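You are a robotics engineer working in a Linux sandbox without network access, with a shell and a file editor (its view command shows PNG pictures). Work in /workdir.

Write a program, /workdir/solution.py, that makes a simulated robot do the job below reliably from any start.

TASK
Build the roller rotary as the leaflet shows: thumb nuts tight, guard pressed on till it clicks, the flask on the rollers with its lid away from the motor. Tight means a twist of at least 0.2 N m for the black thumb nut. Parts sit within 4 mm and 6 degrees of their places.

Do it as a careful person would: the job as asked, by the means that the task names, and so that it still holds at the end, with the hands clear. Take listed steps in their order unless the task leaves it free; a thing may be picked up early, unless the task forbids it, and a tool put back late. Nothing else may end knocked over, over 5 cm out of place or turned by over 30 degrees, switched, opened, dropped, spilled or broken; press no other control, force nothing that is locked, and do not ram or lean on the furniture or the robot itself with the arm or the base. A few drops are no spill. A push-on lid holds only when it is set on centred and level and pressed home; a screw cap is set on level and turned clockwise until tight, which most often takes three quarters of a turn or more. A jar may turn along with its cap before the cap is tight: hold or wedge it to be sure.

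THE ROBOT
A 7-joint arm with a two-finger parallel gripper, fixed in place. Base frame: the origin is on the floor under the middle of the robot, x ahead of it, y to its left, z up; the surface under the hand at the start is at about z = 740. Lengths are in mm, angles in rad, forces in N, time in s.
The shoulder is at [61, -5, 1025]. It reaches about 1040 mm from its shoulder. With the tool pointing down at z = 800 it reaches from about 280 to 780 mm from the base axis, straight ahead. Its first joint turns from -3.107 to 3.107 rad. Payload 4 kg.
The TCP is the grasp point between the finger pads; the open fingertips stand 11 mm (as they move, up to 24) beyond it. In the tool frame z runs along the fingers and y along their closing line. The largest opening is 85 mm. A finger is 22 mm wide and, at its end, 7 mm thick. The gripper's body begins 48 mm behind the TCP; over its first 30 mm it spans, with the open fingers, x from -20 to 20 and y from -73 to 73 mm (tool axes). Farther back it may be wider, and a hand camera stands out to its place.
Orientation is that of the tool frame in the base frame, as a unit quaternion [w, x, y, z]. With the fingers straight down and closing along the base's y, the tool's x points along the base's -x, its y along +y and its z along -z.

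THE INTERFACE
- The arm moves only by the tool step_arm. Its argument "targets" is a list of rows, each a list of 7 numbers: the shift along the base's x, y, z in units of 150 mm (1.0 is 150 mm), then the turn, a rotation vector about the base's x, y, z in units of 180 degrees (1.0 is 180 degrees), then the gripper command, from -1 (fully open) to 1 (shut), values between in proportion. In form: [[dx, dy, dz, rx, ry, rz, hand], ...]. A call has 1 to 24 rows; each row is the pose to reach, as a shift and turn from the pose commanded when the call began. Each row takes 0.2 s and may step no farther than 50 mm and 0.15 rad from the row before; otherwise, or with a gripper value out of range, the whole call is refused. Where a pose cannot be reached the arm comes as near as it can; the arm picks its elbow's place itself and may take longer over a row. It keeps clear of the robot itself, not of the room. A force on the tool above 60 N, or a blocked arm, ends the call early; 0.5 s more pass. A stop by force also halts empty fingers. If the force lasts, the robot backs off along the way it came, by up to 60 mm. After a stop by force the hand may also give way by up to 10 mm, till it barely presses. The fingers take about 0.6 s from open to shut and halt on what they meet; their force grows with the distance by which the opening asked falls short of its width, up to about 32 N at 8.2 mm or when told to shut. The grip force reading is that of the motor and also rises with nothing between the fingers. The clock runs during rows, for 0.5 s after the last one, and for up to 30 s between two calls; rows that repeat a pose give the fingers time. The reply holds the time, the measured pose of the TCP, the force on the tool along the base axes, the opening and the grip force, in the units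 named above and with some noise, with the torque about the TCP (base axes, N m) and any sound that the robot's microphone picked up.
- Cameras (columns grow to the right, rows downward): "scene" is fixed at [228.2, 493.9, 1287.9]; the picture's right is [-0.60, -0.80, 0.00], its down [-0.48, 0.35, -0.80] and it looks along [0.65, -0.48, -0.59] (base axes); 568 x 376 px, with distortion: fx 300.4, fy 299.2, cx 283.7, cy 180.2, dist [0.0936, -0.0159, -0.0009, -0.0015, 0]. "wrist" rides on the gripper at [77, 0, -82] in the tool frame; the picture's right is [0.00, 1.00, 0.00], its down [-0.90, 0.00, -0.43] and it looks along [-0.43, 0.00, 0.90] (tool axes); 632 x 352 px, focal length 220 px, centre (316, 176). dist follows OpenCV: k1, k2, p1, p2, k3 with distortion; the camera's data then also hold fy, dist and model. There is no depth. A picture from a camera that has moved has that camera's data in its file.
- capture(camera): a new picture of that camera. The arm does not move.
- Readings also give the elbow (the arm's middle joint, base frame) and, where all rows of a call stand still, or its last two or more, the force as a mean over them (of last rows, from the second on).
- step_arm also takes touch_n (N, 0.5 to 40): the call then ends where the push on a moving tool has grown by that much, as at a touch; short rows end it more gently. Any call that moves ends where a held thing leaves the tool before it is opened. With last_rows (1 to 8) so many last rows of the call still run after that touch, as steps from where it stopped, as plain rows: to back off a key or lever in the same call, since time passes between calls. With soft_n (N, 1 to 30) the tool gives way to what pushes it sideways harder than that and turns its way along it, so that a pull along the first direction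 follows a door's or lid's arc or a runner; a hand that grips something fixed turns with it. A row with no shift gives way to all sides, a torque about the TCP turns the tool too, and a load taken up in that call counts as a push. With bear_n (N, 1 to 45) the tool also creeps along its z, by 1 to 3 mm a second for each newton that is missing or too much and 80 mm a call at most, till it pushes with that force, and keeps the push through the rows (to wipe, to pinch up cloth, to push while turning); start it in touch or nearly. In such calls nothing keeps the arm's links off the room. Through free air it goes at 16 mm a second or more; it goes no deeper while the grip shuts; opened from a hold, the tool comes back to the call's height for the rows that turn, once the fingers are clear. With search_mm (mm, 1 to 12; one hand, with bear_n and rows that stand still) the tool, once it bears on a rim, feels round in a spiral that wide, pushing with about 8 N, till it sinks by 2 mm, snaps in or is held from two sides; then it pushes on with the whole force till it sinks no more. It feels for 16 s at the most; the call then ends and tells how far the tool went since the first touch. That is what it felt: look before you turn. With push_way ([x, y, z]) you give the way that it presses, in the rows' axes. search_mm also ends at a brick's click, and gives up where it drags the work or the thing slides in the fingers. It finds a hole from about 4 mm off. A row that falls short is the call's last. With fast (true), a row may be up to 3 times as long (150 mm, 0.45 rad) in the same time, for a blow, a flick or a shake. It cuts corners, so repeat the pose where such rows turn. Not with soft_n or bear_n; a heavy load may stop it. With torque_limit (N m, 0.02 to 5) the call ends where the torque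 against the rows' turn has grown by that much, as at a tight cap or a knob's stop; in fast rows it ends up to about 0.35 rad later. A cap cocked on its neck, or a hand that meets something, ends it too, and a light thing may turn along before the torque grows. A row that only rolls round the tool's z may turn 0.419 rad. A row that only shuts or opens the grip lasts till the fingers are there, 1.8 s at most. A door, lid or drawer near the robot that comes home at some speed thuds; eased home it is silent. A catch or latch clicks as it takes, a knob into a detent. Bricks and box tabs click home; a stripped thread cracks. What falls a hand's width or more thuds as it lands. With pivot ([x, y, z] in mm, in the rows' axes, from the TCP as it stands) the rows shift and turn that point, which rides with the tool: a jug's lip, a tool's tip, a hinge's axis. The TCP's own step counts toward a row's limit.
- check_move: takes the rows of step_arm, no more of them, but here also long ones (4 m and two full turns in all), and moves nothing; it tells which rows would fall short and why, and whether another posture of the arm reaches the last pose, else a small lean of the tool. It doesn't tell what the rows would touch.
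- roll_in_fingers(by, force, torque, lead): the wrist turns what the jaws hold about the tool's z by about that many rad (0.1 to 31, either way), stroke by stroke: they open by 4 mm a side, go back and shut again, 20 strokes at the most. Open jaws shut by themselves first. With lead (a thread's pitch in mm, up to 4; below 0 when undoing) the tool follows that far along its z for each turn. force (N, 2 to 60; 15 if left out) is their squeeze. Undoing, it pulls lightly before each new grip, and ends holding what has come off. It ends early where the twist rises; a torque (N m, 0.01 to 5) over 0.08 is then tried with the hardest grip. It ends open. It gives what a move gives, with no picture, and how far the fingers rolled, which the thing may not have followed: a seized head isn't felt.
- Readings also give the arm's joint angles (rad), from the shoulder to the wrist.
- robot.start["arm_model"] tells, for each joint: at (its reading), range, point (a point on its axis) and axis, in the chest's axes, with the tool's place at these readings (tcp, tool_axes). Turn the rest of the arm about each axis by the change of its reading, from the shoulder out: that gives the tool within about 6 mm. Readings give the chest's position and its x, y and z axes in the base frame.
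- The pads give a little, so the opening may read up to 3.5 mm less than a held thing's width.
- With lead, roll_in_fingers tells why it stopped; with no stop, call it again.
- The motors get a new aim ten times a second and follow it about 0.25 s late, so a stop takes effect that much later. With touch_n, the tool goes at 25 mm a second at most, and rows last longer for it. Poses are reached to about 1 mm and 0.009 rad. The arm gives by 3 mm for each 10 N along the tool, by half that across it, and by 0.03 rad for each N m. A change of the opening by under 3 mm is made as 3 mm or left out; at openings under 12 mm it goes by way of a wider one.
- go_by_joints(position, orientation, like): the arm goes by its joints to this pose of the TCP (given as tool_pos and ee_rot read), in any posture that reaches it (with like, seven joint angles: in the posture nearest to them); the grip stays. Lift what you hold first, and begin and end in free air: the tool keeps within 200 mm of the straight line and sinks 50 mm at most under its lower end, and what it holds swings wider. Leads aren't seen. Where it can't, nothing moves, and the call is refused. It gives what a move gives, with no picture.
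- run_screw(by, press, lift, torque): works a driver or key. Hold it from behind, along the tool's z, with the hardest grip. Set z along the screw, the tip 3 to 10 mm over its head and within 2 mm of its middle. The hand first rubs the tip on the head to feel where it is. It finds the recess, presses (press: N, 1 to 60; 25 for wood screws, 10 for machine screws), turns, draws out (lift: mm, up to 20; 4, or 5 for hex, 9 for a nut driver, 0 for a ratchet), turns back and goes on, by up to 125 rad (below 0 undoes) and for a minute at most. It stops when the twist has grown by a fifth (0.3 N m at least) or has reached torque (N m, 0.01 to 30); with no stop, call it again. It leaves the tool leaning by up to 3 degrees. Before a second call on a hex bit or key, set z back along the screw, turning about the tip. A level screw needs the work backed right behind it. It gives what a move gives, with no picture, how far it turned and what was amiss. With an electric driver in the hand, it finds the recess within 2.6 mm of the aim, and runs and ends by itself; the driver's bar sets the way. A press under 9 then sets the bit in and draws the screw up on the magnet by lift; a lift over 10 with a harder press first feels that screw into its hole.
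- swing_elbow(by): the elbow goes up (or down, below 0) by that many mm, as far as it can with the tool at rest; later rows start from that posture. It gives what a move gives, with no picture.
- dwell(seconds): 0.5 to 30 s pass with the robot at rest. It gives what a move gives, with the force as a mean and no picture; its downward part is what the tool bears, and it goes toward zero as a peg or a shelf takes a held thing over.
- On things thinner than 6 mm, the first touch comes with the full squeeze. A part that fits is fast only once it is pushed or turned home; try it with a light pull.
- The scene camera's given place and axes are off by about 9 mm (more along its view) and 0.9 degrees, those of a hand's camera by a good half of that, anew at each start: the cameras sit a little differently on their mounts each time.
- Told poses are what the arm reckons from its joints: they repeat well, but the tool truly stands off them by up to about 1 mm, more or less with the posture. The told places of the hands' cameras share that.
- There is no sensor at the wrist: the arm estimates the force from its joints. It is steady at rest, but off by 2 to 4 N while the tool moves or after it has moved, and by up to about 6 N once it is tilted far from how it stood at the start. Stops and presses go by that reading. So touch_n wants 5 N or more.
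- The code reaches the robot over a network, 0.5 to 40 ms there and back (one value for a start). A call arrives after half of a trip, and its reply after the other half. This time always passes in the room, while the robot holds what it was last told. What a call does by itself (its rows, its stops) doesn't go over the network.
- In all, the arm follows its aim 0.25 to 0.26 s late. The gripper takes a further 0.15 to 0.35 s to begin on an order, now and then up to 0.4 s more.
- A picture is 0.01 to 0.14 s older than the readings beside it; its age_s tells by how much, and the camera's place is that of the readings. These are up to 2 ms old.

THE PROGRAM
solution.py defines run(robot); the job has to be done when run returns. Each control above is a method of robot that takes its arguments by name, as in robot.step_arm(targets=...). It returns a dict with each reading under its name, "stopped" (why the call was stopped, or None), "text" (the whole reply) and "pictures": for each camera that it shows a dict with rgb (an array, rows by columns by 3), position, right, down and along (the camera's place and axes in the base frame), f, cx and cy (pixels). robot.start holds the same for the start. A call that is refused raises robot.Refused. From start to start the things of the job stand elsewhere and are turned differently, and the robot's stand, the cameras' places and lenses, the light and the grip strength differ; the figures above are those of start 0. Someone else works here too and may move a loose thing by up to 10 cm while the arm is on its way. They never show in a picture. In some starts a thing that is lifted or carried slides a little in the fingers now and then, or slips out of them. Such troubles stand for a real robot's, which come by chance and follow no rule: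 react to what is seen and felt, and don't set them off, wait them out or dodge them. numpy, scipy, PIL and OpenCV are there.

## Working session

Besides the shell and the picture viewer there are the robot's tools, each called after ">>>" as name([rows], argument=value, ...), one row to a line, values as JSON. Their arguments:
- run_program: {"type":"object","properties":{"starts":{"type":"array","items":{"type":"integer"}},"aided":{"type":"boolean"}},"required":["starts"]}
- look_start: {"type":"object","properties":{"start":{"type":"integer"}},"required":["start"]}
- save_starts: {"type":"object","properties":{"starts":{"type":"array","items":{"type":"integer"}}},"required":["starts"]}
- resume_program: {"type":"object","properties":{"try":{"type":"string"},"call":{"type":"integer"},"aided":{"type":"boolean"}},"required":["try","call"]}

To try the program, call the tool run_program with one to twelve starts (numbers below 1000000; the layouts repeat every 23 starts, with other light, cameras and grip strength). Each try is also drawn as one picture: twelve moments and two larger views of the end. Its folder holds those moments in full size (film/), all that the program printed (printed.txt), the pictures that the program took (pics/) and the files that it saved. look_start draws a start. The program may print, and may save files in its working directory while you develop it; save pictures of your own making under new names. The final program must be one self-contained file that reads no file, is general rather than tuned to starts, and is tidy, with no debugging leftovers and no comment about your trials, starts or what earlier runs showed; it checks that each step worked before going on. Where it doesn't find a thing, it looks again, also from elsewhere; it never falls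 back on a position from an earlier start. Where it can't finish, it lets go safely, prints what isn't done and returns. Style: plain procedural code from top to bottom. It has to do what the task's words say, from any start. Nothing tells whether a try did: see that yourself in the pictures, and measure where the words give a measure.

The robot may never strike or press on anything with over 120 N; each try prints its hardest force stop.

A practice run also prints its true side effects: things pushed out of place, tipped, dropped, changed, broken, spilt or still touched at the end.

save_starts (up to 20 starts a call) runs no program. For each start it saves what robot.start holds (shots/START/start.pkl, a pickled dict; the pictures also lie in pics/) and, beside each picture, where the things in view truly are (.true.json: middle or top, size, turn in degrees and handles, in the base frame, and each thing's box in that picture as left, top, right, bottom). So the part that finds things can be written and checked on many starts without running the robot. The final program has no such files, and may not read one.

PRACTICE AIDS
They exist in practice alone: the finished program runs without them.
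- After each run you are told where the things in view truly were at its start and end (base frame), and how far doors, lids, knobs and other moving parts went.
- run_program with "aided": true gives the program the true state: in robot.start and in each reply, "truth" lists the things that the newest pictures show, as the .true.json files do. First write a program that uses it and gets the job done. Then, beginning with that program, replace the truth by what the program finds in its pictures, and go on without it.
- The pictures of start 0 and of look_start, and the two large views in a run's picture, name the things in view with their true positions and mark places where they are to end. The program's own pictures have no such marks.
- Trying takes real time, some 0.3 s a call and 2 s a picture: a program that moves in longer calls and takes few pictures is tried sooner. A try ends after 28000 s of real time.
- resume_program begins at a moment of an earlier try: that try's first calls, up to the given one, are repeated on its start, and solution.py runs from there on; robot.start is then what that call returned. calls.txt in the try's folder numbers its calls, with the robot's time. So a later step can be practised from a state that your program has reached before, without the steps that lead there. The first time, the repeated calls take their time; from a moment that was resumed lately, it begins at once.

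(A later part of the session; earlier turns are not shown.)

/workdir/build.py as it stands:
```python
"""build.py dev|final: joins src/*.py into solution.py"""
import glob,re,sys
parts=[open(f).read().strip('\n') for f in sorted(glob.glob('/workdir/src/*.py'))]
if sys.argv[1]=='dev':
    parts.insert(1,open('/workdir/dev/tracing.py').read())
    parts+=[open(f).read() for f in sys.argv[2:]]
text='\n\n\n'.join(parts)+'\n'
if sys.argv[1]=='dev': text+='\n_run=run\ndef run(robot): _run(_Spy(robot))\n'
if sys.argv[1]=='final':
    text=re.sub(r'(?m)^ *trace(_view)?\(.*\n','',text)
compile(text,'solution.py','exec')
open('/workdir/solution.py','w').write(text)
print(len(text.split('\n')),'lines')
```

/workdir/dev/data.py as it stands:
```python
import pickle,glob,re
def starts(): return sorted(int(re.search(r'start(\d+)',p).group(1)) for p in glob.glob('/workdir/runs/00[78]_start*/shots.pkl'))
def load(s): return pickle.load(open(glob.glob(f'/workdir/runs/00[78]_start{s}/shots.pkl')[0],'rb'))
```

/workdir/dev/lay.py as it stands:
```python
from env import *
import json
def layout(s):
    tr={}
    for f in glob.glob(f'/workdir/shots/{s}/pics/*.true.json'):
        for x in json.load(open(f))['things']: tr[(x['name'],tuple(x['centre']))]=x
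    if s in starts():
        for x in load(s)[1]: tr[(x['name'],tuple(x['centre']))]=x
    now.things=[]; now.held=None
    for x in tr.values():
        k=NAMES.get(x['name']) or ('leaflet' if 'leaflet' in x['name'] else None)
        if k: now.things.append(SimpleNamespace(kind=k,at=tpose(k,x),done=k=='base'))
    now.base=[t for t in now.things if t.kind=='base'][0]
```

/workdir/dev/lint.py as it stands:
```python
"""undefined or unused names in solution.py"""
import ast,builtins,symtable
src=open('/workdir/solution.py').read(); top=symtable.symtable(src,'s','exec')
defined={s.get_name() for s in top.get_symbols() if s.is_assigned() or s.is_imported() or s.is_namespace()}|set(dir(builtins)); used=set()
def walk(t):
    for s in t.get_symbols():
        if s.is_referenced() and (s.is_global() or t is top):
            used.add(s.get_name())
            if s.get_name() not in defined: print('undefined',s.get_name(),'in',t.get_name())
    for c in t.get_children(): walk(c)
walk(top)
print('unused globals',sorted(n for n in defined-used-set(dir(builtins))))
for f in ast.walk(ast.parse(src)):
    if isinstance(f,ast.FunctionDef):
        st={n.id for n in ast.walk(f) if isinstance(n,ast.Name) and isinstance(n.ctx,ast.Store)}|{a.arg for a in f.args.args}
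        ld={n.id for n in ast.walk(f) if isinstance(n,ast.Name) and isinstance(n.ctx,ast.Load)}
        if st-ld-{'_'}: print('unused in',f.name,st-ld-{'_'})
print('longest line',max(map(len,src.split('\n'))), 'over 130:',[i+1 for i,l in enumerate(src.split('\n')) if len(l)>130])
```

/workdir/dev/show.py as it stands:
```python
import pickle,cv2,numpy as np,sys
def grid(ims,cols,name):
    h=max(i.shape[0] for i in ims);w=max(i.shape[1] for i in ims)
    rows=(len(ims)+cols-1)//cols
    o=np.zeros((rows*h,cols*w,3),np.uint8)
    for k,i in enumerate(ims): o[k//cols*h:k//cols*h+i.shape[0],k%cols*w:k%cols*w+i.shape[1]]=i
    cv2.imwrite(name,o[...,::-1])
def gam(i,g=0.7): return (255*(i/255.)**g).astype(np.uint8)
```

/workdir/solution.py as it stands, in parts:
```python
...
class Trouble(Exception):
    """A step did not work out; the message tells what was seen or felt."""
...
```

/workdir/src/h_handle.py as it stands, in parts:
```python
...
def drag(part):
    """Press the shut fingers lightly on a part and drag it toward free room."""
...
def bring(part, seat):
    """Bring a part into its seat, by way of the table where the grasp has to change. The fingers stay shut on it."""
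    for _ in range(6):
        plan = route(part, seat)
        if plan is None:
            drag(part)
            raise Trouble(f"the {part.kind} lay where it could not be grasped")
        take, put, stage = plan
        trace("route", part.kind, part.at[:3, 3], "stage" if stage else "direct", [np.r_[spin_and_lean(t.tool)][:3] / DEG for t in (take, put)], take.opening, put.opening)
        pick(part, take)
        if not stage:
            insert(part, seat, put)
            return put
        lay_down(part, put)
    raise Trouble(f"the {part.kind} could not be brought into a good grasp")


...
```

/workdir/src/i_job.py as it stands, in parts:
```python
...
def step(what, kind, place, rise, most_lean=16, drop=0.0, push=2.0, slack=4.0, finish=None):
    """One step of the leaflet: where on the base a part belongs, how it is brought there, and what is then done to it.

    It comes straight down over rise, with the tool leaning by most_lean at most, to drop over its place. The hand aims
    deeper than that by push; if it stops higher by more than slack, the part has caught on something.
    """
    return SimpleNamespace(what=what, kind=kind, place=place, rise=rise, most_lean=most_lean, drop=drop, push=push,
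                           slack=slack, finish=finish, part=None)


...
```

```bash
cd /workdir && cat src/f_plan.py src/g_look.py
```

```text
# ---------------------------------------------------------------- planning grasps and ways

CARRY_HEIGHT = TABLE + 72  # above every loose part


def obstacles(but=None):
    return np.vstack([np.zeros((0, 3))] + [apply(t.at, SHAPES[t.kind].cloud) for t in now.things if t is not but])


def touches(body, at, cloud, margin):
    """Whether a body at a pose comes within the margin of any point of a cloud."""
    points = apply(inverse(at), cloud)
    close = ((points > body.corners.min(0) - margin) & (points < body.corners.max(0) + margin)).all(1)
    return inside(points[close], body, margin).any()


def lowest(body, at):
    return apply(at, body.corners)[:, 2].min()


def hand_clear(tool, width, cloud, margin):
    hand = hand_shape(min(85, round(width)))
    return lowest(hand, tool) > TABLE + min(margin, 1.5) and not touches(hand, tool, cloud, margin)


@functools.cache
def grasps(kind):
    """Every grasp of a kind: the tool's pose in the part's axes, the width, the pinched point, and how poor the grasp is."""
    found = []
    for rank, (point, closing, width, depths, *aside) in enumerate(PINCHES[kind]):
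        for side, pitch, depth in itertools.product(BOTH, np.arange(0, 360, 5) * DEG, depths):
            way = pose(turn=closing * pitch)[:3, :3] @ (X if closing[2] else -Z)
            if kind in ("roller", "flask") and way[2] > -0.5:
                continue
            axes = np.array([np.cross(side * closing, way), side * closing, way]).T
            tool = pose(point + axes @ (sum(aside), 0, depth - fingertip(width)), axes)
            found.append((tool, width, point, 0.04 * min(rank, 3) + 0.02 * (depths[0] - depth)))
    tools, widths, points, costs = map(np.array, zip(*found))
    return SimpleNamespace(tools=tools, widths=widths, points=points, costs=costs)


def levelled(kind, at):
    """A round part's pose, turned about its own axis so that its grasps come from straight above."""
    if kind not in AXES or abs(at[2, :3] @ AXES[kind]) > 0.7:
        return at
    axis = AXES[kind]
    start = Z if axis[0] else X
    return at @ pose(turn=axis * np.arctan2(at[2, :3] @ np.cross(axis, start), at[2, :3] @ start))


def strain(tools, most_lean):
    """How awkward poses of the tool are; infinite for those that won't do."""
    lean = np.arccos(np.clip(-tools[..., 2, 2], -1, 1))
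    cost, good = np.full(lean.shape, np.inf), lean < most_lean * DEG
    tools, lean = tools[good], lean[good]
    angles, bend = np.abs(posture(tools)), posture(pose(100 * Z) @ tools)[:, 5]
    stretch = np.maximum(0, np.linalg.norm(wrist_of(tools), axis=1) - 712)
    joints = 0.01 * angles[:, 6] + 0.05 * angles[:, 4] + 0.3 * np.maximum(0, bend - 1.5)
    awkward = lean + lean ** 2 + joints + 0.004 * stretch
    cost[good] = np.where(in_reach(tools) & (bend < MOST_BEND), awkward, np.inf)
    return cost


def stand(kind, at, most_lean=56, rolls=(0,), rise=0):
    """A place of a part, with the tool's pose and its cost for each turn that leaves the part alike and each grasp.

    Rolls tilt the jaws against the part's faces, to reach farther; rise is the way straight up that must be in reach too.
    """
    grips, tools, extra = grasps(kind), [], []
    for roll in rolls:
        pinched = np.array([pose((0, 0, (p - g[:3, 3]) @ g[:3, 2])) for g, p in zip(grips.tools, grips.points)])
        rolled = grips.tools @ pinched @ pose(turn=X * roll * DEG) @ np.linalg.inv(pinched)
        tools += [levelled(kind, at) @ turn @ rolled for turn in ALIKE[kind]]
        extra += [0.015 * abs(roll)] * len(ALIKE[kind])
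    tools = np.array(tools)
    costs = np.maximum(strain(tools, most_lean), strain(pose(Z * rise) @ tools, most_lean)) + np.array(extra)[:, None]
    return SimpleNamespace(kind=kind, at=at, tools=tools, costs=costs, least=costs.min(0), tried={})


def approach(place, grasp, cloud):
    """The best pose of the tool for a grasp at a place with the hand clear of all else, and the opening it needs.

    A grasp that has no such pose is struck from the place's list.
    """
    if grasp in place.tried:
        return place.tried[grasp]
    width, own = grasps(place.kind).widths[grasp], apply(place.at, SHAPES[place.kind].cloud)
    order = [k for k in np.argsort(place.costs[:, grasp])[:20] if np.isfinite(place.costs[k, grasp])]
    choices = itertools.product(order, ((20, 4, 0), (12, 2.5, 0.03), (7, 1, 0.1)))
    for k, (spare, margin, _) in sorted(choices, key=lambda c: place.costs[c[0], grasp] + c[1][2]):
        tool = place.tools[k, grasp]
        if (hand_clear(tool, width + spare, own, 0.5) and hand_clear(tool, width, cloud, margin) and
                all(hand_clear(tool @ pose(-Z * back), width + spare, cloud, margin) for back in (0, 20, 45))):
            place.tried[grasp] = SimpleNamespace(tool=tool, opening=width + spare, width=width, grasp=grasp)
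            return place.tried[grasp]
    place.least[grasp] = np.inf


def move_cost(start, end):
    return start.least + end.least + grasps(start.kind).costs


def link(start, end, cloud):
    """How to take a part at one place so that it can be put down at another; None where no grasp serves both."""
    costs = move_cost(start, end)
    for grasp in np.argsort(costs)[:np.isfinite(costs).sum()]:
        if approach(start, grasp, cloud) and approach(end, grasp, cloud):
            return approach(start, grasp, cloud), approach(end, grasp, cloud)


def free_spots(cloud, radius):
    """Two free patches of the table for a thing of this radius, one near the robot and one far, the better first."""
    spots = np.array([(x, y) for x in range(370, 671, 30) for y in range(-390, 481, 30) if 430 < np.hypot(x, y) < 680])
    room = np.array([np.linalg.norm(cloud[:, :2] - spot, axis=1).min() for spot in spots]) - radius
    detour = np.linalg.norm(spots - (540, now.base.at[1, 3]), axis=1)
    worth = np.minimum(room, 70) + 5 * np.minimum(room - 10, 0) - 0.1 * detour
    best = [np.where((np.hypot(*spots.T) > 560) == far, worth, -np.inf).argmax() for far in (False, True)]
    return spots[sorted(best, key=lambda k: -worth[k])]


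def stages(kind, cloud):
    """Places on free patches of the table to lay a part down on, in each way that it can lie."""
    body, places = SHAPES[kind], []
    for spot, (up, height), turn in itertools.product(free_spots(cloud, body.radius), LYING[kind], turns_about(Z, 12)):
        at = turn @ lying_pose(up, height)
        at = shifted(at, (*(spot - apply(at, body.corners.mean(0))[:2]), TABLE))
        if not touches(body, at, cloud, 8):
            places.append(stand(kind, at))
    return places


def seat_pose(seat, height):
    """The pose of a part at a height over its seat. A nut at the edge of the arm's reach leans as little as it must."""
    at = now.base.at @ seat.place @ pose(Z * height)
    if seat.kind != "nut":
        return at
    tip = apply(now.base.at, (*seat.place[:2, 3], STUD_TOP))
    axis = np.cross(unit((tip - SHOULDER) * (1, 1, 0)), Z)
    leans = [pose(tip, axis * lean) @ pose(-tip) for lean in np.arange(0, 4, 0.25) * DEG]
    spans = np.linalg.norm(wrist_of(np.array(leans) @ pose(tip + 40 * Z) @ DOWN), axis=1)
    return leans[np.maximum(spans, UPPER_ARM + FOREARM - 5).argmin()] @ at


def route(part, seat):
    """How to take a part next, how to put it, and where on the table it goes first if no one grasp gets it to its seat.

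    None where no chain of grasps gets it there.
    """
    cloud = obstacles(part)
    start = stand(part.kind, part.at, rolls=(0,) if part.kind in AXES else (0, -3, 3, -6, 6, -9, 9, -12, 12))
    end = stand(part.kind, seat_pose(seat, seat.drop), seat.most_lean, rise=seat.rise)
    if link(start, end, cloud):
        return *link(start, end, cloud), None
    places = [start, end, *stages(part.kind, cloud)]
    costs = np.array([[1 + move_cost(a, b).min() for b in places] for a in places])
    while True:
        following = dijkstra(costs.T, indices=1, return_predecessors=True)[1]
        if following[0] < 0:
            return None
        here = 0
        while here != 1 and link(places[here], places[following[here]], cloud):
            here = following[here]
        if here == 1:
            return *link(start, places[following[0]], cloud), places[following[0]]
        for k in (here, following[here]):
            costs[k] = costs[:, k] = [1 + move_cost(places[k], other).min() for other in places]


def drag_way(part):
    """The pose for the edge of the shut fingertips on top of a part, and the shift that drags it toward free room.

    A bar is dragged crosswise, which also tips it over where it stands on its edge.
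    """
    body, cloud, hand = SHAPES[part.kind], obstacles(part), hand_shape(0)
    own, middle, others = apply(part.at, body.cloud), apply(part.at, body.corners.mean(0)), cKDTree(cloud)

    def worth(way):
        lengthwise = abs(unit(way) @ part.at[:3, 0]) * (part.kind == "bar")
        return min(others.query(own + way)[0].min(), 45) - 0.15 * abs(np.hypot(*(middle + way)[:2]) - 550) - 100 * lengthwise

    ways = sorted((length * turn[:3, 0] for turn in turns_about(Z, 24) for length in (50, 25)), key=worth, reverse=True)
    ways = [way for way in ways if not any(touches(body, shifted(part.at, way * k), cloud, -3) for k in (0.3, 0.6, 1))]
    tops = apply(part.at, body.skin[body.skin_normals @ part.at[2, :3] > 0.8])
    tops = sorted(tops, key=lambda top: np.hypot(*(top - middle)[:2]) - 3 * top[2])[:40:5]
    for top, way in itertools.product(tops, ways[:12]):
        tools = np.array([upright(top, np.arctan2(way[1], way[0]) + spin * DEG, unit(np.cross(Z, way)) * lean * DEG)
                          for spin in range(0, 360, 90) for lean in (18, -18, 36, -36)])
        costs = np.maximum(strain(tools, 40), strain(pose(way) @ tools, 40))
        for tool in tools[np.argsort(costs)[:np.isfinite(costs).sum()]]:
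            corners = apply(tool, hand.corners)
            tool = shifted(tool, top - corners[corners[:, 2] < corners[:, 2].min() + 0.1].mean(0))
            if all(hand_clear(shifted(tool, by), 0, cloud, 2) for by in (30 * Z, 0 * Z, way / 2, way)):
                return tool, way
    raise Trouble(f"the fingers can't get at the {part.kind}")


def travel(goal):
    """Go to a pose through free air, over everything and round the leaflets."""
    unwind()
    cloud, start = obstacles(now.held), now.aim
    bodies = [(hand_shape(opening()), pose())] + ([(SHAPES[now.held.kind], now.hold)] if now.held else [])

    def crowded(tool, margin, floor):
        return any(lowest(body, tool @ at) < floor or touches(body, tool @ at, cloud, margin) for body, at in bodies)

    def aloft(tool, height, pull):
        return drawn_in(shifted(tool, Z * (height - tool[2, 3]) - pull * unit(wrist_of(tool) * (1, 1, 0))))

    for rise, pull, straighten in sorted(itertools.product((0, 25, 50, 90, 140, 200), (0, 50, 120, 200), (0, 1)), key=sum):
        top = max(start[2, 3], goal[2, 3]) + rise
        first, last = aloft(start, top, pull), aloft(goal, top, pull)
        up, across, down = line(start, first, 30), swing(first, last, straighten), line(last, goal, 30)
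        bend = max(MOST_BEND, posture(start)[5] + 0.01, posture(goal)[5] + 0.01)
        if (posture(np.array(up + across + down))[:, 5].max() < bend and
                not any(crowded(p, 10, CARRY_HEIGHT - 8) for p in across) and
                not any(crowded(p, 0, TABLE) for p in up + down)):
            break
    else:
        raise Trouble("no free way was found for the hand")
    trace("travel", rise, pull, straighten)
    if not send(up * (distance(start, first) > 1) + across + down):
        raise Trouble(f"the arm was stopped on its way ({now.reply['stopped']})")
    if abs(now.reply["joint angles"][2]) > 0.5:
        note(now.robot.swing_elbow(by=200), now.aim)
# ---------------------------------------------------------------- looking

COUNTS = dict(motor=1, block=2, roller=2, bar=2, nut=4, guard=1, flask=1, rest=1)
WHOLE_TABLE = (214, 1000, -620, 700)


def look():
    reply = now.robot.capture(camera="wrist")
    now.heard += reply.get("heard") or ""
    view = make_view(reply["pictures"]["wrist"], opening())
    trace_view(view)
    return view


def look_from(tool):
    travel(drawn_in(tool))
    return look()


def views_round(place):
    """Pictures of a place from two sides."""
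    tools = [upright((np.clip(place[0], 420, 620), place[1], 990), spin * DEG) @ pose(20 * X) for spin in (90, 270)]
    return [look_from(tool) for tool in sorted(tools, key=lambda t: abs(posture(t)[6] - now.reply["joint angles"][6]))]


def missing():
    counts = {kind: count - sum(t.kind == kind for t in now.things) for kind, count in COUNTS.items()}
    return {kind: count for kind, count in counts.items() if count}


def find_missing(views, window, **ways):
    """Find the parts that aren't known: first those with clear edges, then the others in what is left of the pictures."""
    for vague in (False, True):
        find({kind: count for kind, count in missing().items() if (kind in VAGUE) == vague}, views, window, **ways)


def scan_table(shift=0):
    """Pictures of the whole table: one row of them going left, and one coming back with the hand spun round."""
    rows = ((90, [(500, -480), (570, -260), (590, -40), (590, 180), (550, 400)]),
            (270, [(470, 530), (520, 320), (500, 100), (500, -120), (500, -340)]))
    return [[look_from(upright((x - shift / 2, y + shift, 1000), spin * DEG)) for x, y in row] for spin, row in rows]


def survey():
    """Find the base, calibrate the camera on it, and find everything else."""
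    by_joints(upright((480, -150, 1030), 90 * DEG))
    for shift in (0, 90, -70):
        there, back = scan_table(shift)
        at = find_base(there, back)
        if at is not None:
            break
    else:
        raise Trouble("the base was not found")
    now.base = SimpleNamespace(kind="base", at=at, done=True)
    now.things.append(now.base)
    find_leaflets(there + back)
    find_missing(there + back, WHOLE_TABLE)
    close = [look_from(upright((*at[:2, 3], 915), spin * DEG) @ pose(-25 * X)) for spin in (270, 180, 90)]
    now.base.at, now.lens, _ = calibrate(there + back + close, at, (4, 3, 2, 2))
    trace("survey", now.lens[:3, 3], [(t.kind, t.at[:3, 3].round().tolist()) for t in now.things], missing())
    search_table(COUNTS)


def move_base(at):
    """Take the base, and all that sits on it, to stand at this pose."""
    level, back = pose((*at[:2, 3], TABLE), Z * heading(at)), inverse(now.base.at)
    for thing in now.things:
        if thing.done:
            thing.at = level if thing is now.base else level @ back @ thing.at


def follow_base(views, shift, turn):
    """Bring the pose of the base, which may have slid and turned so far, up to date. Tells whether it was seen."""
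    before = now.base.at

    def settle(guess):
        move_base(guess)
        return refine("base", guess, views, [1.5, 1.5, 0.7, 0.001, 0.001, 0.006], (4, 3, 2, 2), now.base)

    at, likeness = settle(before)
    if likeness < 0.6:
        other = settle(grope("base", before, views, level_grid(shift, shift, 2), np.arange(-turn, turn + 1) * DEG))
        at, likeness = other if other[1] > likeness + 0.08 else (at, likeness)
    trace("base", (at - before)[:3, 3], turn_between(before, at)[2] / DEG, likeness)
    move_base(at if likeness > 0.3 else before)
    return likeness > 0.3


def check_base(view):
    """Measure the base in a close picture, so that it shares the errors of all else that is measured in it."""
    if not follow_base([view], 24, 6):
        send([drawn_in(shifted(now.aim, Z * height)) for height in (20, 50)])
        found = follow_base(views_round(now.base.at[:3, 3]), 110, 30)
        raise Trouble("the base has moved" if found else "the base is not to be seen")


def take_stock(views, window):
    """Bring the loose things in a window up to date: follow those that are still about there, and find the others anew."""
    for thing in [t for t in now.things if not t.done and t.kind in COUNTS]:
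        near = best_views(views, SHAPES[thing.kind], thing.at, 3, thing)
        if near and window[0] < thing.at[0, 3] < window[1] and window[2] < thing.at[1, 3] < window[3]:
            thing.at, likeness = refine(thing.kind, thing.at, near, play(thing.kind, 3), (5, 3, 2, 2), thing)
            if likeness < LEAST_LIKENESS[thing.kind] or overlaps(thing.kind, thing.at, now.base):
                forget(thing)
    find_missing(views, window, any_way=True)
    trace("stock", [(t.kind, t.at[:3, 3].round().tolist()) for t in now.things if not t.done and t.kind != "leaflet"], missing())


def forget(thing):
    now.things = [t for t in now.things if t is not thing]


def window_round(place):
    return max(place[0] - 220, WHOLE_TABLE[0]), place[0] + 220, place[1] - 220, place[1] + 220


def search_table(kinds):
    """Look over the whole table again, from other places, while things of these kinds are missing."""
    for shift in (60, -60):
        if any(kind in kinds for kind in missing()):
            set_opening(85)
            views = sum(scan_table(shift), [])
            take_stock(views, WHOLE_TABLE)
            find({kind: 1 for kind in missing() if kind in kinds}, views, WHOLE_TABLE, any_way=True, askew=True)


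def loose_part(kind):
    """The nearest loose part of a kind."""
    search_table([kind])
    parts = [t for t in now.things if t.kind == kind and not t.done]
    if not parts:
        raise Trouble(f"no loose {kind} was found")
    return min(parts, key=lambda t: distance(t.at, now.tool))
```

```bash
cd /workdir && cat dev/env.py | head -60; cat dev/p2.py | head -40; grep -n "survey\|route roller" runs/029_start207/log.txt | cut -c1-900
```

```text
import sys,pickle,time,glob
for f in sorted(glob.glob('/workdir/src/*.py')): exec(compile(open(f).read(),f,'exec'))
from show import grid,gam
from data import starts,load
np.set_printoptions(suppress=True,precision=2,linewidth=170)
def rectv(v,frame,w,h,s,g=.7):
    cam=v.told@now.lens
    a,b=np.meshgrid((np.arange(int(w*s))+.5)/s-w/2,(np.arange(int(h*s))+.5)/s-h/2)
    q=project(v,apply(inverse(cam)@frame,np.stack([a,-b,0*a],-1))).astype(np.float32)
    im=gam(cv2.remap(v.rgb,q,None,cv2.INTER_CUBIC),g); st=10 if s>2.5 else 50
    for k in range(-int(w/2/st)*st,int(w/2)+1,st):
        x=int((k+w/2)*s); cv2.line(im,(x,0),(x,10),(255,255,0)); cv2.putText(im,str(k),(x-8,22),0,.35,(255,255,0))
    for k in range(-int(h/2/st)*st,int(h/2)+1,st):
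        y=int((h/2-k)*s); cv2.line(im,(0,y),(10,y),(255,255,0)); cv2.putText(im,str(k),(12,y+4),0,.35,(255,255,0))
    return im
def overlay(v,items,s=3,crop=True,g=.7,mask=False):
    im=gam(v.rgb,g)
    if mask: im[...,0][~v.clear]=np.minimum(im[...,0][~v.clear].astype(int)+60,255)
    im=cv2.resize(im,None,fx=s,fy=s,interpolation=cv2.INTER_CUBIC); allp=[np.zeros((0,2))]
    for body,where in items:
        _,px,_=outline(v,body,inverse(v.told@now.lens)@where,()); allp.append(px)
        for p in px: cv2.circle(im,tuple(np.rint(((p+.5)*s-.5)*16).astype(int)),12,(0,255,0),-1,cv2.LINE_AA,4)
    allp=np.vstack(allp)
    if crop and len(allp):
        lo=np.maximum(allp.min(0)-12,0)*s; hi=(allp.max(0)+12)*s
        im=im[int(lo[1]):int(hi[1]),int(lo[0]):int(hi[0])]
    return im
NAMES={'rotary base':'base','drive motor':'motor','bearing block':'block','keeper bar':'bar','blue roller':'roller','steel flask':'flask','black thumb nut':'nut','wheel guard':'guard','roller rest':'rest','rotary leaflet':'leaflet'}
def setup(s):
    cal=pickle.load(open('/workdir/dev/cal.pkl','rb')); now.lens,B=cal[s]; now.calibrated=True
    sh,tr=load(s); now.mounts=[]; V=[(note(r),make_view(p,85))[1] for p,r in sh]; T={}
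    for x in tr:
        k=NAMES.get(x['name']) or ('leaflet' if 'leaflet' in x['name'] else None)
        if k: T.setdefault(k,[]).append(x)
    return V,T,B
def tpose(k,x):
    P=pose(x['centre'],Z*x['yaw']*DEG)
    if k=='guard': return pose(x['centre'],Z*(x['yaw']+180)*DEG)@pose(turn=-Y*90*DEG)@pose((0,0,-33))
    if k=='motor': P=P@pose((-12,0,0))
    if k in('base','block','nut','rest','leaflet'): P[2,3]=740
    return P
def nud(P,x): return pose(P[:3,3]+x[:3],x[3:6])@pose(turn=P[:3,:3])
def near(V,P,n=3):
    def q(v):
        c=inverse(camera(v))@P; px=project(v,c[:3,3]); 
        ok=c[2,3]>30 and (px>10).all() and (px<v.size-10).all() and v.clear[int(px[1]),int(px[0])]
        return np.linalg.norm(c[:3,3]) if ok else 1e9
    return [v for v in sorted(V,key=q)[:n] if q(v)<1e9]
LOUD=[0]
def trace(*a):
    if LOUD[0]: print(*a)
def truly(*a): return ""
def runview(run,n):
    d=pickle.load(open(glob.glob(f'/workdir/runs/{run}*/v{n:03d}.pkl')[0],'rb')); now.lens=d['lens']; now.calibrated=d['calibrated']
    rgb=cv2.imdecode(d['jpg'],1); R=d['told']; now.tool=d["tool"]; now.heard=""
    if getattr(now,'run',None)!=run: now.mounts=[]; now.run=run
    v=make_view(dict(right=R[:3,0],down=R[:3,1],along=R[:3,2],position=R[:3,3],rgb=rgb,f=d['f'],cx=d['centre'][0]+.5,cy=d['centre'][1]+.5),d['opening'])
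    now.things=[SimpleNamespace(kind=k,at=at,done=dn) for k,at,dn,h in d['things']]; now.held=None; now.tool=d['tool']; now.hold=d['hold']
    for t,x in zip(now.things,d['things']):
        if x[3]: now.held=t; t.at=v.told@inverse(now.mount)@d['hold']
from lay import *
def trace(*a): pass
layout(0); B=now.base.at; S=list(steps())
rng=np.random.default_rng(int(sys.argv[2])); kind=sys.argv[1]
keep=[t for t in now.things if t.kind in('base','leaflet','rest')]
for seat in S:
    if seat.kind==kind: break
    keep.append(SimpleNamespace(kind=seat.kind,at=B@seat.place,done=True))
for up,h in LYING[kind]:
  res=[]
  for n in range(int(sys.argv[3])):
    while 1:
        at=pose((rng.uniform(350,780),rng.uniform(-350,350),TABLE),Z*rng.uniform(0,7))@lying_pose(up,h); now.things=list(keep)
        if not touches(SHAPES[kind],at,obstacles(),25): break
    p=SimpleNamespace(kind=kind,at=at,done=False); now.things=keep+[p]; t0=time.time()
    try:
        for n in range(7):
            take,put,st=route(p,seat)
            if not st: break
            p.at=st.at
        res.append(f'{n}/{time.time()-t0:.0f}s')
    except TypeError: res.append(f'FAIL{n}{at[:2,3].round()}{time.time()-t0:.0f}s')
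  print(kind,up,*res)
57:[70|143] survey [ 0.07 -1.85 -9.19] [('base', [619.0, 122.0, 740.0]), ('leaflet', [883.0, -419.0, 744.0]), ('leaflet', [866.0, 104.0, 743.0]), ('nut', [723.0, 163.0, 740.0]), ('nut', [490.0, 193.0, 740.0]), ('nut', [432.0, -9.0, 740.0]), ('nut', [355.0, -55.0, 740.0]), ('guard', [634.0, -203.0, 751.0]), ('block', [436.0, 124.0, 740.0]), ('block', [366.0, -236.0, 740.0]), ('bar', [482.0, -166.0, 745.0]), ('motor', [614.0, -312.0, 761.0]), ('bar', [734.0, -75.0, 745.0]), ('roller', [629.0, 408.0, 764.0]), ('roller', [693.0, 408.0, 762.0]), ('flask', [876.0, 396.0, 766.0]), ('rest', [697.0, 405.0, 739.0])] {}
133:[136|200] route roller [629.47 407.85 764.31] direct [array([-90.05,   0.59,  -0.  ]), array([-93.36,   0.  ,  -0.  ])] 31 44
169:[171|227] route roller [691.48 407.47 764.72] direct [array([-90.  ,   0.74,  -5.  ]), array([-93.33,   0.  ,  -0.  ])] 31 31
```

```bash
cd /workdir && python - <<'E'
import re
p='src/h_handle.py'; s=open(p).read()
old='''        if plan is None:
            drag(part)
            raise Trouble(f"the {part.kind} lay where it could not be grasped")
'''
new='''        if plan is None:
            if seat.no_grasp:  # a second look has shown no grasp either
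                drag(part)
            seat.no_grasp = True
            raise Trouble(f"no grasp was found for the {part.kind} where it lay")
'''
assert old in s; open(p,'w').write(s.replace(old,new))
p='src/i_job.py'; s=open(p).read()
old='slack=slack, finish=finish, part=None)'
assert old in s; open(p,'w').write(s.replace(old,'slack=slack, finish=finish, part=None, no_grasp=False)'))
E
python build.py final && python dev/lint.py && grep -n "trace\|truly\|open(\|pickle" solution.py; cat src/c_vision.py
```

```text
1603 lines
unused globals ['run']
longest line 125 over 130: []
1266:    best = max((at @ turn for turn in ALIKE[kind]), key=lambda p: np.trace(p[:3, :3].T @ other[:3, :3]))
# ---------------------------------------------------------------- fitting shapes to pictures

def project(view, points):
    """Pixels of points that are given in the camera's axes."""
    return points[..., :2] / np.maximum(points[..., 2:], 1.0) * view.f + view.centre


def sample(image, pixels):
    flat = pixels.reshape(-1, pixels.shape[-2], 2).astype(np.float32)
    values = cv2.remap(image, flat, None, cv2.INTER_LINEAR, borderMode=cv2.BORDER_REPLICATE)
    return values.reshape(pixels.shape[:-1] + image.shape[2:])


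def in_sight(view, seen, others):
    """Which points show in the picture. They and the others, a list of (body, pose), are in the camera's axes."""
    pixels = project(view, seen)
    good = (seen[:, 2] > 30) & (pixels > 3).all(1) & (pixels < view.size - 4).all(1)
    good[good] = view.clear[tuple(np.rint(pixels[good]).astype(int).T[::-1])]
    for other, where in others:
        middle = where[:3, 3]
        along = np.clip(seen @ middle / (seen * seen).sum(1), 0, 1)
        close = good & (np.linalg.norm(middle - along[:, None] * seen, axis=1) < other.radius)
        if close.any():
            back = inverse(where)
            good[close] = ~hidden(apply(back, seen[close]), back[:3, 3], other)
    return good


def outline(view, body, placed, others=None):
    """The edges that a body shows to the camera: their points in its axes, their pixels and their normals in the picture.

    With others, only those are given that nothing hides and that lie in the picture.
    """
    eye = inverse(placed)[:3, 3]
    to_eye = unit(eye - body.points)
    left, right = (to_eye * body.left).sum(1), (to_eye * body.right).sum(1)
    index = np.flatnonzero((left * right < 0) | (body.crease & (np.minimum(left, right) > 0.12)))
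    if others is not None:
        index = index[in_sight(view, apply(placed, body.points[index]), others)]
    index = index[~hidden(body.points[index], eye, body)]
    seen = apply(placed, body.points[index])
    pixels = project(view, seen)
    run = project(view, seen + body.tangents[index] @ placed[:3, :3].T) - pixels
    long = np.linalg.norm(run, axis=1) > 0.3 * view.f / np.linalg.norm(seen, axis=1)
    return body.points[index][long], pixels[long], unit(run[long])[:, ::-1] * (1, -1)


def find_edges(view, pixels, normals, reach):
    """For each pixel, how far off the likeliest edge lies along its normal, and that edge's contrast."""
    if not len(pixels):
        return np.zeros(0), np.zeros(0)
    steps = np.arange(-reach - 1.5, reach + 1.6, 0.5)
    line = pixels[:, None] + steps[:, None] * normals[:, None]
    aside = normals[:, None, ::-1] * (1, -1)
    profile = sum(sample(view.image, line + k * aside) for k in (-1, 0, 1)) / 3
    change = np.linalg.norm(profile[:, 4:] - profile[:, :-4], axis=2)
    contrast = change / (np.linalg.norm(profile[:, 4:] + profile[:, :-4], axis=2) / 2 + 25)
    before, at, after, steps = change[:, :-2], change[:, 1:-1], change[:, 2:], steps[3:-3]
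    contrast = contrast[:, 1:-1] * ((at >= before) & (at > after))
    best = (np.sqrt(contrast) * np.exp(-0.5 * (steps / reach) ** 2)).argmax(1)
    before, at, after, contrast = (a[np.arange(len(best)), best] for a in (before, at, after, contrast))
    return steps[best] + np.clip(0.25 * (after - before) / np.maximum(2 * at - before - after, 1e-6), -0.5, 0.5), contrast


def fit(sights, spread, reaches):
    """Find the numbers x for which the edges of sights(x) lie on those in the pictures.

    sights(x) lists (view, body, its pose in the camera's axes, others); spread is how far each number may stray.
    Returns x and the share of the edges that was met.
    """
    spread = np.array(spread, float)
    x, met = np.zeros(len(spread)), 0.0
    for reach in reaches:
        marks = []
        for view, body, placed, others in sights(x * spread):
            points, pixels, normals = outline(view, body, placed, others)
            offset, contrast = find_edges(view, pixels, normals, reach)
            marks.append((points, normals, (pixels * normals).sum(1) + offset, np.clip((contrast - 0.03) / 0.12, 0, 1)))
        trust = np.concatenate([m[3] for m in marks])
        if len(trust) < 8:
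            return x * spread, 0.0

        def misses(trial):
            return np.concatenate([(project(view, apply(placed, points)) * normals).sum(1) - goal for
                                   (view, _, placed, _), (points, normals, goal, _) in zip(sights(trial * spread), marks)])

        miss = misses(x)
        slope = np.array([misses(x + step) - miss for step in 1e-3 * np.eye(len(x))]).T / 1e-3
        step = np.zeros(len(x))
        for scale in (0.6 * reach, 0.3 * reach, 0.2 * reach, 0.2 * reach):
            weight = trust / (1 + ((miss + slope @ step) / scale) ** 2) / max(1.0, reach / 2) ** 2
            step = -np.linalg.solve(slope.T * weight @ slope + np.eye(len(x)), slope.T * weight @ miss + x)
        x += step
        met = float(np.mean((np.abs(miss + slope @ step) < 0.9) * np.minimum(3 * trust, 1)))
    return x * spread, met


# ---------------------------------------------------------------- pictures

HUES = {"red": (0, 11, 0.4), "orange": (22, 12, 0.45), "yellow": (45, 13, 0.45), "brass": (38, 15, 0.3),
        "blue": (218, 15, 0.4), "wood": (30, 20, 0.14)}  # hue, its spread, least saturation
GREYS = {"dark": (0, 0.82), "grey": (1.05, 99), "steel": (0.6, 99), "pale": (0.9, 99)}  # brightness


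def make_view(picture, opening):
    """A picture of the hand camera, with what is needed to compare shapes with it."""
    axes = Rotation.from_matrix(np.array([picture["right"], picture["down"], picture["along"]]).T).as_matrix()
    rgb = np.ascontiguousarray(picture["rgb"], np.uint8)
    view = SimpleNamespace(told=pose(picture["position"], axes), f=picture["f"], rgb=rgb, opening=opening,
                           centre=np.array([picture["cx"], picture["cy"]]) - 0.5, size=np.array(rgb.shape[1::-1]),
                           image=cv2.GaussianBlur(rgb.astype(np.float32), (0, 0), 0.6))
    now.mounts.append(inverse(now.tool) @ view.told)
    mounts = np.array(now.mounts)
    now.mount = pose(mounts[:, :3, 3].mean(0), Rotation.from_matrix(mounts[:, :3, :3]).mean().as_matrix())
    view.field = cv2.GaussianBlur(edge_field(view.image), (0, 0), 1.0)
    mask_hand(view)
    return view


def cover(view, mask, body, placed, margin):
    """Clear a mask where a body stands in the picture."""
    for solid in body.solids:
        seen = apply(placed, solid.corners)
        near, far = seen[seen[:, 2] < 10], seen[seen[:, 2] >= 10]
        cuts = [a + (b - a) * (10 - a[2]) / (b[2] - a[2]) for a in near for b in far]
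        if len(far):
            ring = cv2.convexHull(np.rint(project(view, np.vstack([far] + cuts))).astype(np.int32))
            cv2.fillConvexPoly(mask, ring, 0)
            cv2.polylines(mask, [ring], True, 0, 2 * margin + 1)


def mask_hand(view):
    mask = np.ones(view.size[::-1], np.uint8)
    fingers = hull(hand_shape(view.opening).solids[:7])
    cover(view, mask, fingers, inverse(now.mount @ now.lens), 3 if now.calibrated else 20)
    view.clear = mask > 0


def camera(view):
    return view.told @ now.lens


def edge_field(image, floor=25):
    """Edges as vectors whose length is the edge's clearness and whose angle is twice its normal's."""
    dx, dy = (cv2.Sobel(image, -1, k, 1 - k) / 4 for k in (1, 0))
    field = np.dstack([(dx * dx - dy * dy).sum(2), 2 * (dx * dy).sum(2)])
    size = np.maximum(np.linalg.norm(field, axis=2, keepdims=True), 1e-6)
    contrast = np.sqrt(size) / (np.linalg.norm(image, axis=2, keepdims=True) + floor)
    return field / size * np.clip((contrast - 0.03) / 0.15, 0, 1)


def has_colour(name, colours):
    """Which colours, given relative to the table's, go by this name."""
    hue, saturation, value = cv2.cvtColor(colours[None].astype(np.float32), cv2.COLOR_RGB2HSV)[0].T
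    if name in HUES:
        middle, spread, least = HUES[name]
        return (np.abs(wrap((hue - middle) * DEG)) < spread * DEG) & (saturation > least)
    low, high = GREYS[name]
    return (saturation < 0.38) & (low < value) & (value < high)


def colour_share(views, body, places, others):
    """How much of a body has the right colour in the pictures, with each of its colours counting the same."""
    votes = {}
    for view, at, around in zip(views, places, others):
        facing = (unit(inverse(at)[:3, 3] - body.skin) * body.skin_normals).sum(1) > 0.35
        facing[facing] = in_sight(view, apply(at, body.skin[facing]), [*around, (body, at)])
        if facing.sum() > 2:
            centre = apply(camera(view) @ at, body.corners.mean(0))
            angles = np.arange(32) * np.pi / 16
            ring = np.c_[centre[:2] + (body.radius + 8) * np.c_[np.cos(angles), np.sin(angles)], np.full(32, TABLE)]
            table = np.median(sample(view.image, project(view, apply(inverse(camera(view)), ring))), axis=0) + 1
            colours = sample(view.image, project(view, apply(at, body.skin[facing]))) / table
            for name in set(body.colours[facing]):
                votes.setdefault(name, []).extend(has_colour(name, colours[body.colours[facing] == name]))
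    return float(np.mean([np.mean(v) for v in votes.values()])) if votes else 0.0
```

```bash
cd /workdir && cat src/e_find.py
```

```text
# ---------------------------------------------------------------- finding things on the table

CELL = 3.0
VAGUE = ("flask", "rest")  # the kinds without clear edges
LEAST_LIKENESS = dict(base=0.6, leaflet=0.5, rest=0.4, motor=0.45, block=0.55, roller=0.45,
                      bar=0.5, nut=0.6, guard=0.5, flask=0.5)


def plan_view(views, window, level, known):
    """Edges and colours that the pictures agree on in a level plane, on a grid over the window (x0, x1, y0, y1)."""
    xs, ys = np.arange(window[0], window[1], CELL / 2), np.arange(window[2], window[3], CELL / 2)
    grid = np.stack([*np.meshgrid(xs, ys), np.full((len(ys), len(xs)), level)], -1)
    total, weights = 0, 1e-3
    for view in views:
        to_camera = inverse(camera(view))
        mask = view.clear.astype(np.uint8)
        for body, where in known:
            cover(view, mask, body, to_camera @ where, 2)
        seen = apply(to_camera, grid).astype(np.float32)
        pixels = project(view, seen).astype(np.float32)
        steep = (camera(view)[2, 3] - level) / np.linalg.norm(seen, axis=2)
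        weight = cv2.remap(mask, pixels, None, cv2.INTER_NEAREST) * (seen[..., 2] > 30) * steep ** 4
        image = sample(view.image, pixels)
        total = total + np.dstack([edge_field(image), image]) * weight[..., None]
        weights = weights + weight[..., None]
    return cv2.resize((total / weights).astype(np.float32), None, fx=0.5, fy=0.5, interpolation=cv2.INTER_AREA)


def colour_map(plan, name):
    """Where a plan view shows a colour."""
    colours = plan[..., 2:] + 1
    brightness = colours.mean(2)
    tint = np.median((colours / brightness[..., None])[brightness > 10], axis=0) if brightness.max() > 10 else 1
    table = cv2.medianBlur(np.minimum(brightness, 255).astype(np.uint8), 35)[..., None] * tint + 1
    return has_colour(name, (colours / table).reshape(-1, 3)).reshape(brightness.shape).astype(np.float32)


def sweep(plan, body, lying, window, turns):
    """Poses of a body that lies so, the likeliest first: its top is compared with the plan view at every place and turn."""
    up = lying[2, :3]
    eye = inverse(lying)[:3, 3] + 5000 * up
    facing = np.sort([body.left @ up, body.right @ up], axis=0)
    edges = np.flatnonzero((facing[1] > 0.1) & (body.crease | (facing[0] < 0.1)) & (np.abs(body.tangents @ up) < 0.5) &
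                           ~hidden(body.points, eye, body))
    edges = edges[::len(edges) // 90 + 1]
    top = (body.skin_normals @ up > 0.5) & ~hidden(body.skin, eye, body)
    patches = [np.flatnonzero(top & (body.colours == name)) for name in sorted(set(body.colours[top]))]
    patches = [patch[np.linspace(0, len(patch) - 1, 9).astype(int)] for patch in patches]
    pad = int(2 * body.radius / CELL)

    @functools.cache
    def layer(level, what):
        image = plan(TABLE + level)
        return np.pad(cv2.GaussianBlur(image[..., what] if what in (0, 1) else colour_map(image, what), (0, 0), 0.8), pad)

    def under(point, what):
        i, j = np.rint(point[:2] / CELL).astype(int) + pad
        return layer(round(point[2] / 10) * 10, what)[j:-2 * pad + j or None, i:-2 * pad + i or None]

    best, best_turn = 0, 0
    for turn in turns:
        at = pose(turn=Z * turn) @ lying
        tangents = body.tangents[edges] @ at[:3, :3].T
        angles = (2 * np.arctan2(tangents[:, 0], -tangents[:, 1])).astype(np.float32)
        met = sum(np.cos(a) * under(p, 0) + np.sin(a) * under(p, 1) for p, a in zip(apply(at, body.points[edges]), angles))
        colour = sum(under(apply(at, body.skin[k]), body.colours[k]) for patch in patches for k in patch)
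        score = met / len(edges) * (0.15 + colour / (9 * len(patches)))
        best, best_turn = np.maximum(best, score), np.where(score > best, turn, best_turn)
    peaks = sorted(np.argwhere((best == cv2.dilate(best, np.ones((7, 7)))) & (best > 0.04)), key=lambda p: -best[tuple(p)])
    return [pose((window[0] + (i + 0.25) * CELL, window[2] + (j + 0.25) * CELL, TABLE), Z * best_turn[j, i]) @ lying
            for j, i in peaks[:100]]


def screens():
    """The known things whose share of a picture holds nothing new."""
    return [(SHAPES[t.kind], t.at) for t in now.things if t.kind not in ("rest", "base")]


def planner(views, window):
    known = screens()
    return functools.cache(lambda level: plan_view(views, window, level, known))


def nudged(at, body, by):
    """The pose, shifted and turned about the body's middle."""
    middle = apply(at, body.corners.mean(0))
    return pose(middle + by[:3], by[3:6]) @ pose(-middle) @ at


def around(view, but=None):
    """The known things that could hide something in a picture, in the camera's axes."""
    return [(SHAPES[t.kind], inverse(camera(view)) @ t.at) for t in now.things if t is not but and t.kind != "rest"]


def best_views(views, body, at, count, but=None, least=0.2):
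    """The pictures that show most of a body, and nearest; each shows more than the least share of it."""
    points = body.points[::max(1, len(body.points) // 40)]
    worth = []
    for view in views:
        placed = inverse(camera(view)) @ at
        share = in_sight(view, apply(placed, points), around(view, but)).mean()
        worth.append((share > least) * share / np.linalg.norm(placed[:3, 3]) ** 2)
    return [views[k] for k in np.argsort(worth)[::-1][:count] if worth[k] > 0]


def grope(kind, at, views, shifts, turns):
    """Of the poses that these level shifts and turns make of a guess, the one whose outline meets most edges."""
    body, sights = SHAPES[kind], []
    for view in views:
        back, mask = inverse(camera(view)), np.pad(view.clear[1:-1, 1:-1], 1).astype(np.uint8)
        for other, where in screens():
            cover(view, mask, other, back @ where, 2)
        points, _, normals = outline(view, body, back @ at)
        every = len(points) // 90 + 1
        angles = 2 * np.arctan2(normals[::every, 1], normals[::every, 0])
        sights.append((view, view.field * mask[..., None], back, points[::every], angles))
    best = (-np.inf, at)
    for turn in turns:
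        turned, score = nudged(at, body, np.r_[0, 0, 0, Z * turn]), np.zeros(len(shifts))
        for view, edges, back, points, angles in sights:
            field = sample(edges, project(view, apply(back @ turned, points) + (shifts @ back[:3, :3].T)[:, None]))
            score += (field[..., 0] * np.cos(angles) + field[..., 1] * np.sin(angles)).mean(1)
        best = max(best, (score.max(), shifted(turned, shifts[score.argmax()])), key=lambda b: b[0])
    return best[1]


def level_grid(along, across, step, turn=0.0):
    u, v = np.meshgrid(np.arange(-along, along + 0.1, step), np.arange(-across, across + 0.1, step))
    return apply(pose(turn=Z * turn), np.c_[u.ravel(), v.ravel(), 0 * u.ravel()])


def refine(kind, at, views, spread, reaches, but=None, by_colour=True):
    """The pose near the given one that fits the pictures best, and how like the kind it looks there (0 to 1)."""
    body = SHAPES[kind]
    if not views:
        return at, 0.0
    backs, others = [inverse(camera(v)) for v in views], [around(v, but) for v in views]
    by, met = fit(lambda x: [(v, body, back @ nudged(at, body, x), o) for v, back, o in zip(views, backs, others)],
                  spread, reaches)
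    at = nudged(at, body, by)
    return at, met * (0.3 + 0.7 * colour_share(views, body, [back @ at for back in backs], others) if by_colour else 1)


def play(kind, shift):
    """How far a thing that lies on the table may be from a guess: shifts, then turns."""
    rolls = kind in ("roller", "flask")
    return [shift, shift, 2 * shift if rolls else 0.7] + [0.03 * shift if rolls else 0.004] * 2 + [0.03 * shift]


def overlaps(kind, at, thing):
    """Whether a body at this pose would stand within another thing."""
    a, b, relative = SHAPES[kind], SHAPES[thing.kind], inverse(thing.at) @ at
    return distance(at, thing.at) < a.radius + b.radius and (
        inside(apply(relative, a.cloud), b, -2.5).mean() > 0.05 or
        inside(apply(inverse(relative), b.cloud), a, -2.5).mean() > 0.05 or
        (kind == thing.kind and np.linalg.norm(apply(relative, a.corners.mean(0)) - a.corners.mean(0)) < 15))


def guess_from(kind, peak, views, askew):
    """The poses that fit the pictures near a peak of a sweep, each with its kind and likeness."""
    near = best_views(views, SHAPES[kind], peak, 3, least=0.55 if askew else 0.2)
    pitches = (0, -20, 20) if askew and kind in ("roller", "bar", "block") else (0,)
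    for turn, pitch in itertools.product(turns_about(Z, 2 if kind in ("motor", "guard", *VAGUE) else 1), pitches):
        at = nudged(peak, SHAPES[kind], np.r_[0, 0, 0, np.cross(Z, peak[:3, 0]) * pitch * DEG]) @ turn
        if kind in VAGUE:
            at = grope(kind, at, near, level_grid(24, 24, 3), np.arange(-15, 16, 5) * DEG)
        if askew:
            at = refine(kind, at, near, [8, 8, 12, 0.25, 0.25, 0.1], (12, 9, 7, 5, 4), by_colour=False)[0]
        at, likeness = refine(kind, at, near, [3, 3, 3, 0.05, 0.05, 0.05] if askew else play(kind, 3), (5, 3, 2, 2))
        yield kind, at, likeness - 0.05 * askew


def find(wanted, views, window, any_way=False, askew=False):
    """Add to the known things those of the wanted kinds (with their numbers) that the pictures show in a window.

    With any_way they may have tipped over; with askew they lie on top of something else, or lean on it.
    """
    plan, guesses = planner(views, window), []
    for (kind, count), raised in itertools.product(wanted.items(), (9, 30, 55) if askew else (0,)):
        body = SHAPES[kind]
        for up, height in LYING[kind] if any_way else LYING[kind][:1]:
            turns = 1 if kind == "nut" and up[2] else 4 * int(body.radius / 5 + 3)
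            peaks = sweep(plan, body, lying_pose(up, height + raised), window, np.arange(turns) * 2 * np.pi / turns)
            for peak in itertools.islice((p for p in peaks if is_free(kind, p)), count + (6 if kind in VAGUE else 3)):
                guesses += guess_from(kind, peak, views, askew)
    admit(guesses, dict(wanted))


def is_free(kind, at):
    """Whether there is room for a thing at this pose; parts may lie on the rollers' rest."""
    rivals = [t for t in now.things if (kind == "rest") == (t.kind == "rest") or t.kind == "leaflet"]
    return not any(overlaps(kind, at, t) for t in rivals)


def admit(guesses, wanted):
    """Take the likeliest guesses (kind, pose, likeness) among the known things."""
    for kind, at, likeness in sorted(guesses, key=lambda g: -g[2]):
        if wanted[kind] and likeness > LEAST_LIKENESS[kind] and is_free(kind, at):
            now.things.append(SimpleNamespace(kind=kind, at=at, done=False))
            trace("admit", kind, at[:3, 3].round(), likeness)
            wanted[kind] -= 1


def find_leaflets(views):
    """Add the standing leaflets to the known things, one by one, going by their foot lines."""
    window, body = (500, 1100, -760, 640), SHAPES["leaflet"]
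    foot, count = shape([box((-210, 210), (-96, -94), (0, 1), "steel")]), 0
    while count < len(now.things):
        count, guesses = len(now.things), []
        for at in sweep(planner(views, window), foot, pose(), window, np.arange(-120, -60, 1.5) * DEG)[:8]:
            at = grope("leaflet", at, views, level_grid(240, 4, 4, heading(at)), np.array([-1, 0, 1]) * DEG)
            near = best_views(views, body, at, 5)
            guesses.append(("leaflet", *refine("leaflet", at, near, [5, 5, 1, 0.003, 0.003, 0.02], (5, 3, 2))))
        admit(guesses, {"leaflet": 1})


def calibrate(views, at, reaches):
    """Fit the base's pose and the hand camera's true place on its mount together. Returns that pose and the fit."""
    body, lens = SHAPES["base"], now.lens

    def base_at(x):
        return shifted(at @ pose(turn=Z * x[8]), (x[6], x[7], 0))

    x, met = fit(lambda x: [(v, body, inverse(v.told @ lens @ pose(x[:3], x[3:6])) @ base_at(x), around(v)) for v in views],
                 [6] * 3 + [0.012] * 3 + [5, 5, 0.03], reaches)
    return base_at(x), lens @ pose(x[:3], x[3:6]), met


def find_base(one_way, other_way):
    """Find the base in pictures that were taken with the hand spun two opposite ways, and calibrate the camera on it."""
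    window, plate = (330, 950, -450, 500), shape(SHAPES["base"].solids[:1])
    first, second = (sweep(planner(views, window), plate, pose(), window, np.arange(0, 180, 2.5) * DEG)[:4]
                     for views in (one_way, other_way))
    fits = []
    for a, b in itertools.product(first, second):
        if distance(a, b) < 40 and abs(np.sin(heading(a) - heading(b))) < 0.1:
            error = (b - a)[:3, 3] / 2
            now.lens = pose(one_way[0].told[:3, :3].T @ error)
            fits += [calibrate(one_way + other_way, shifted(a, error) @ turn, (8, 6, 4, 3, 2, 2))
                     for turn in turns_about(Z, 2)]
    at, now.lens, met = max(fits, key=lambda f: f[2], default=(None, pose(), 0))
    if met > LEAST_LIKENESS["base"]:
        now.calibrated = True
        for view in one_way + other_way:
            mask_hand(view)
        return at
```

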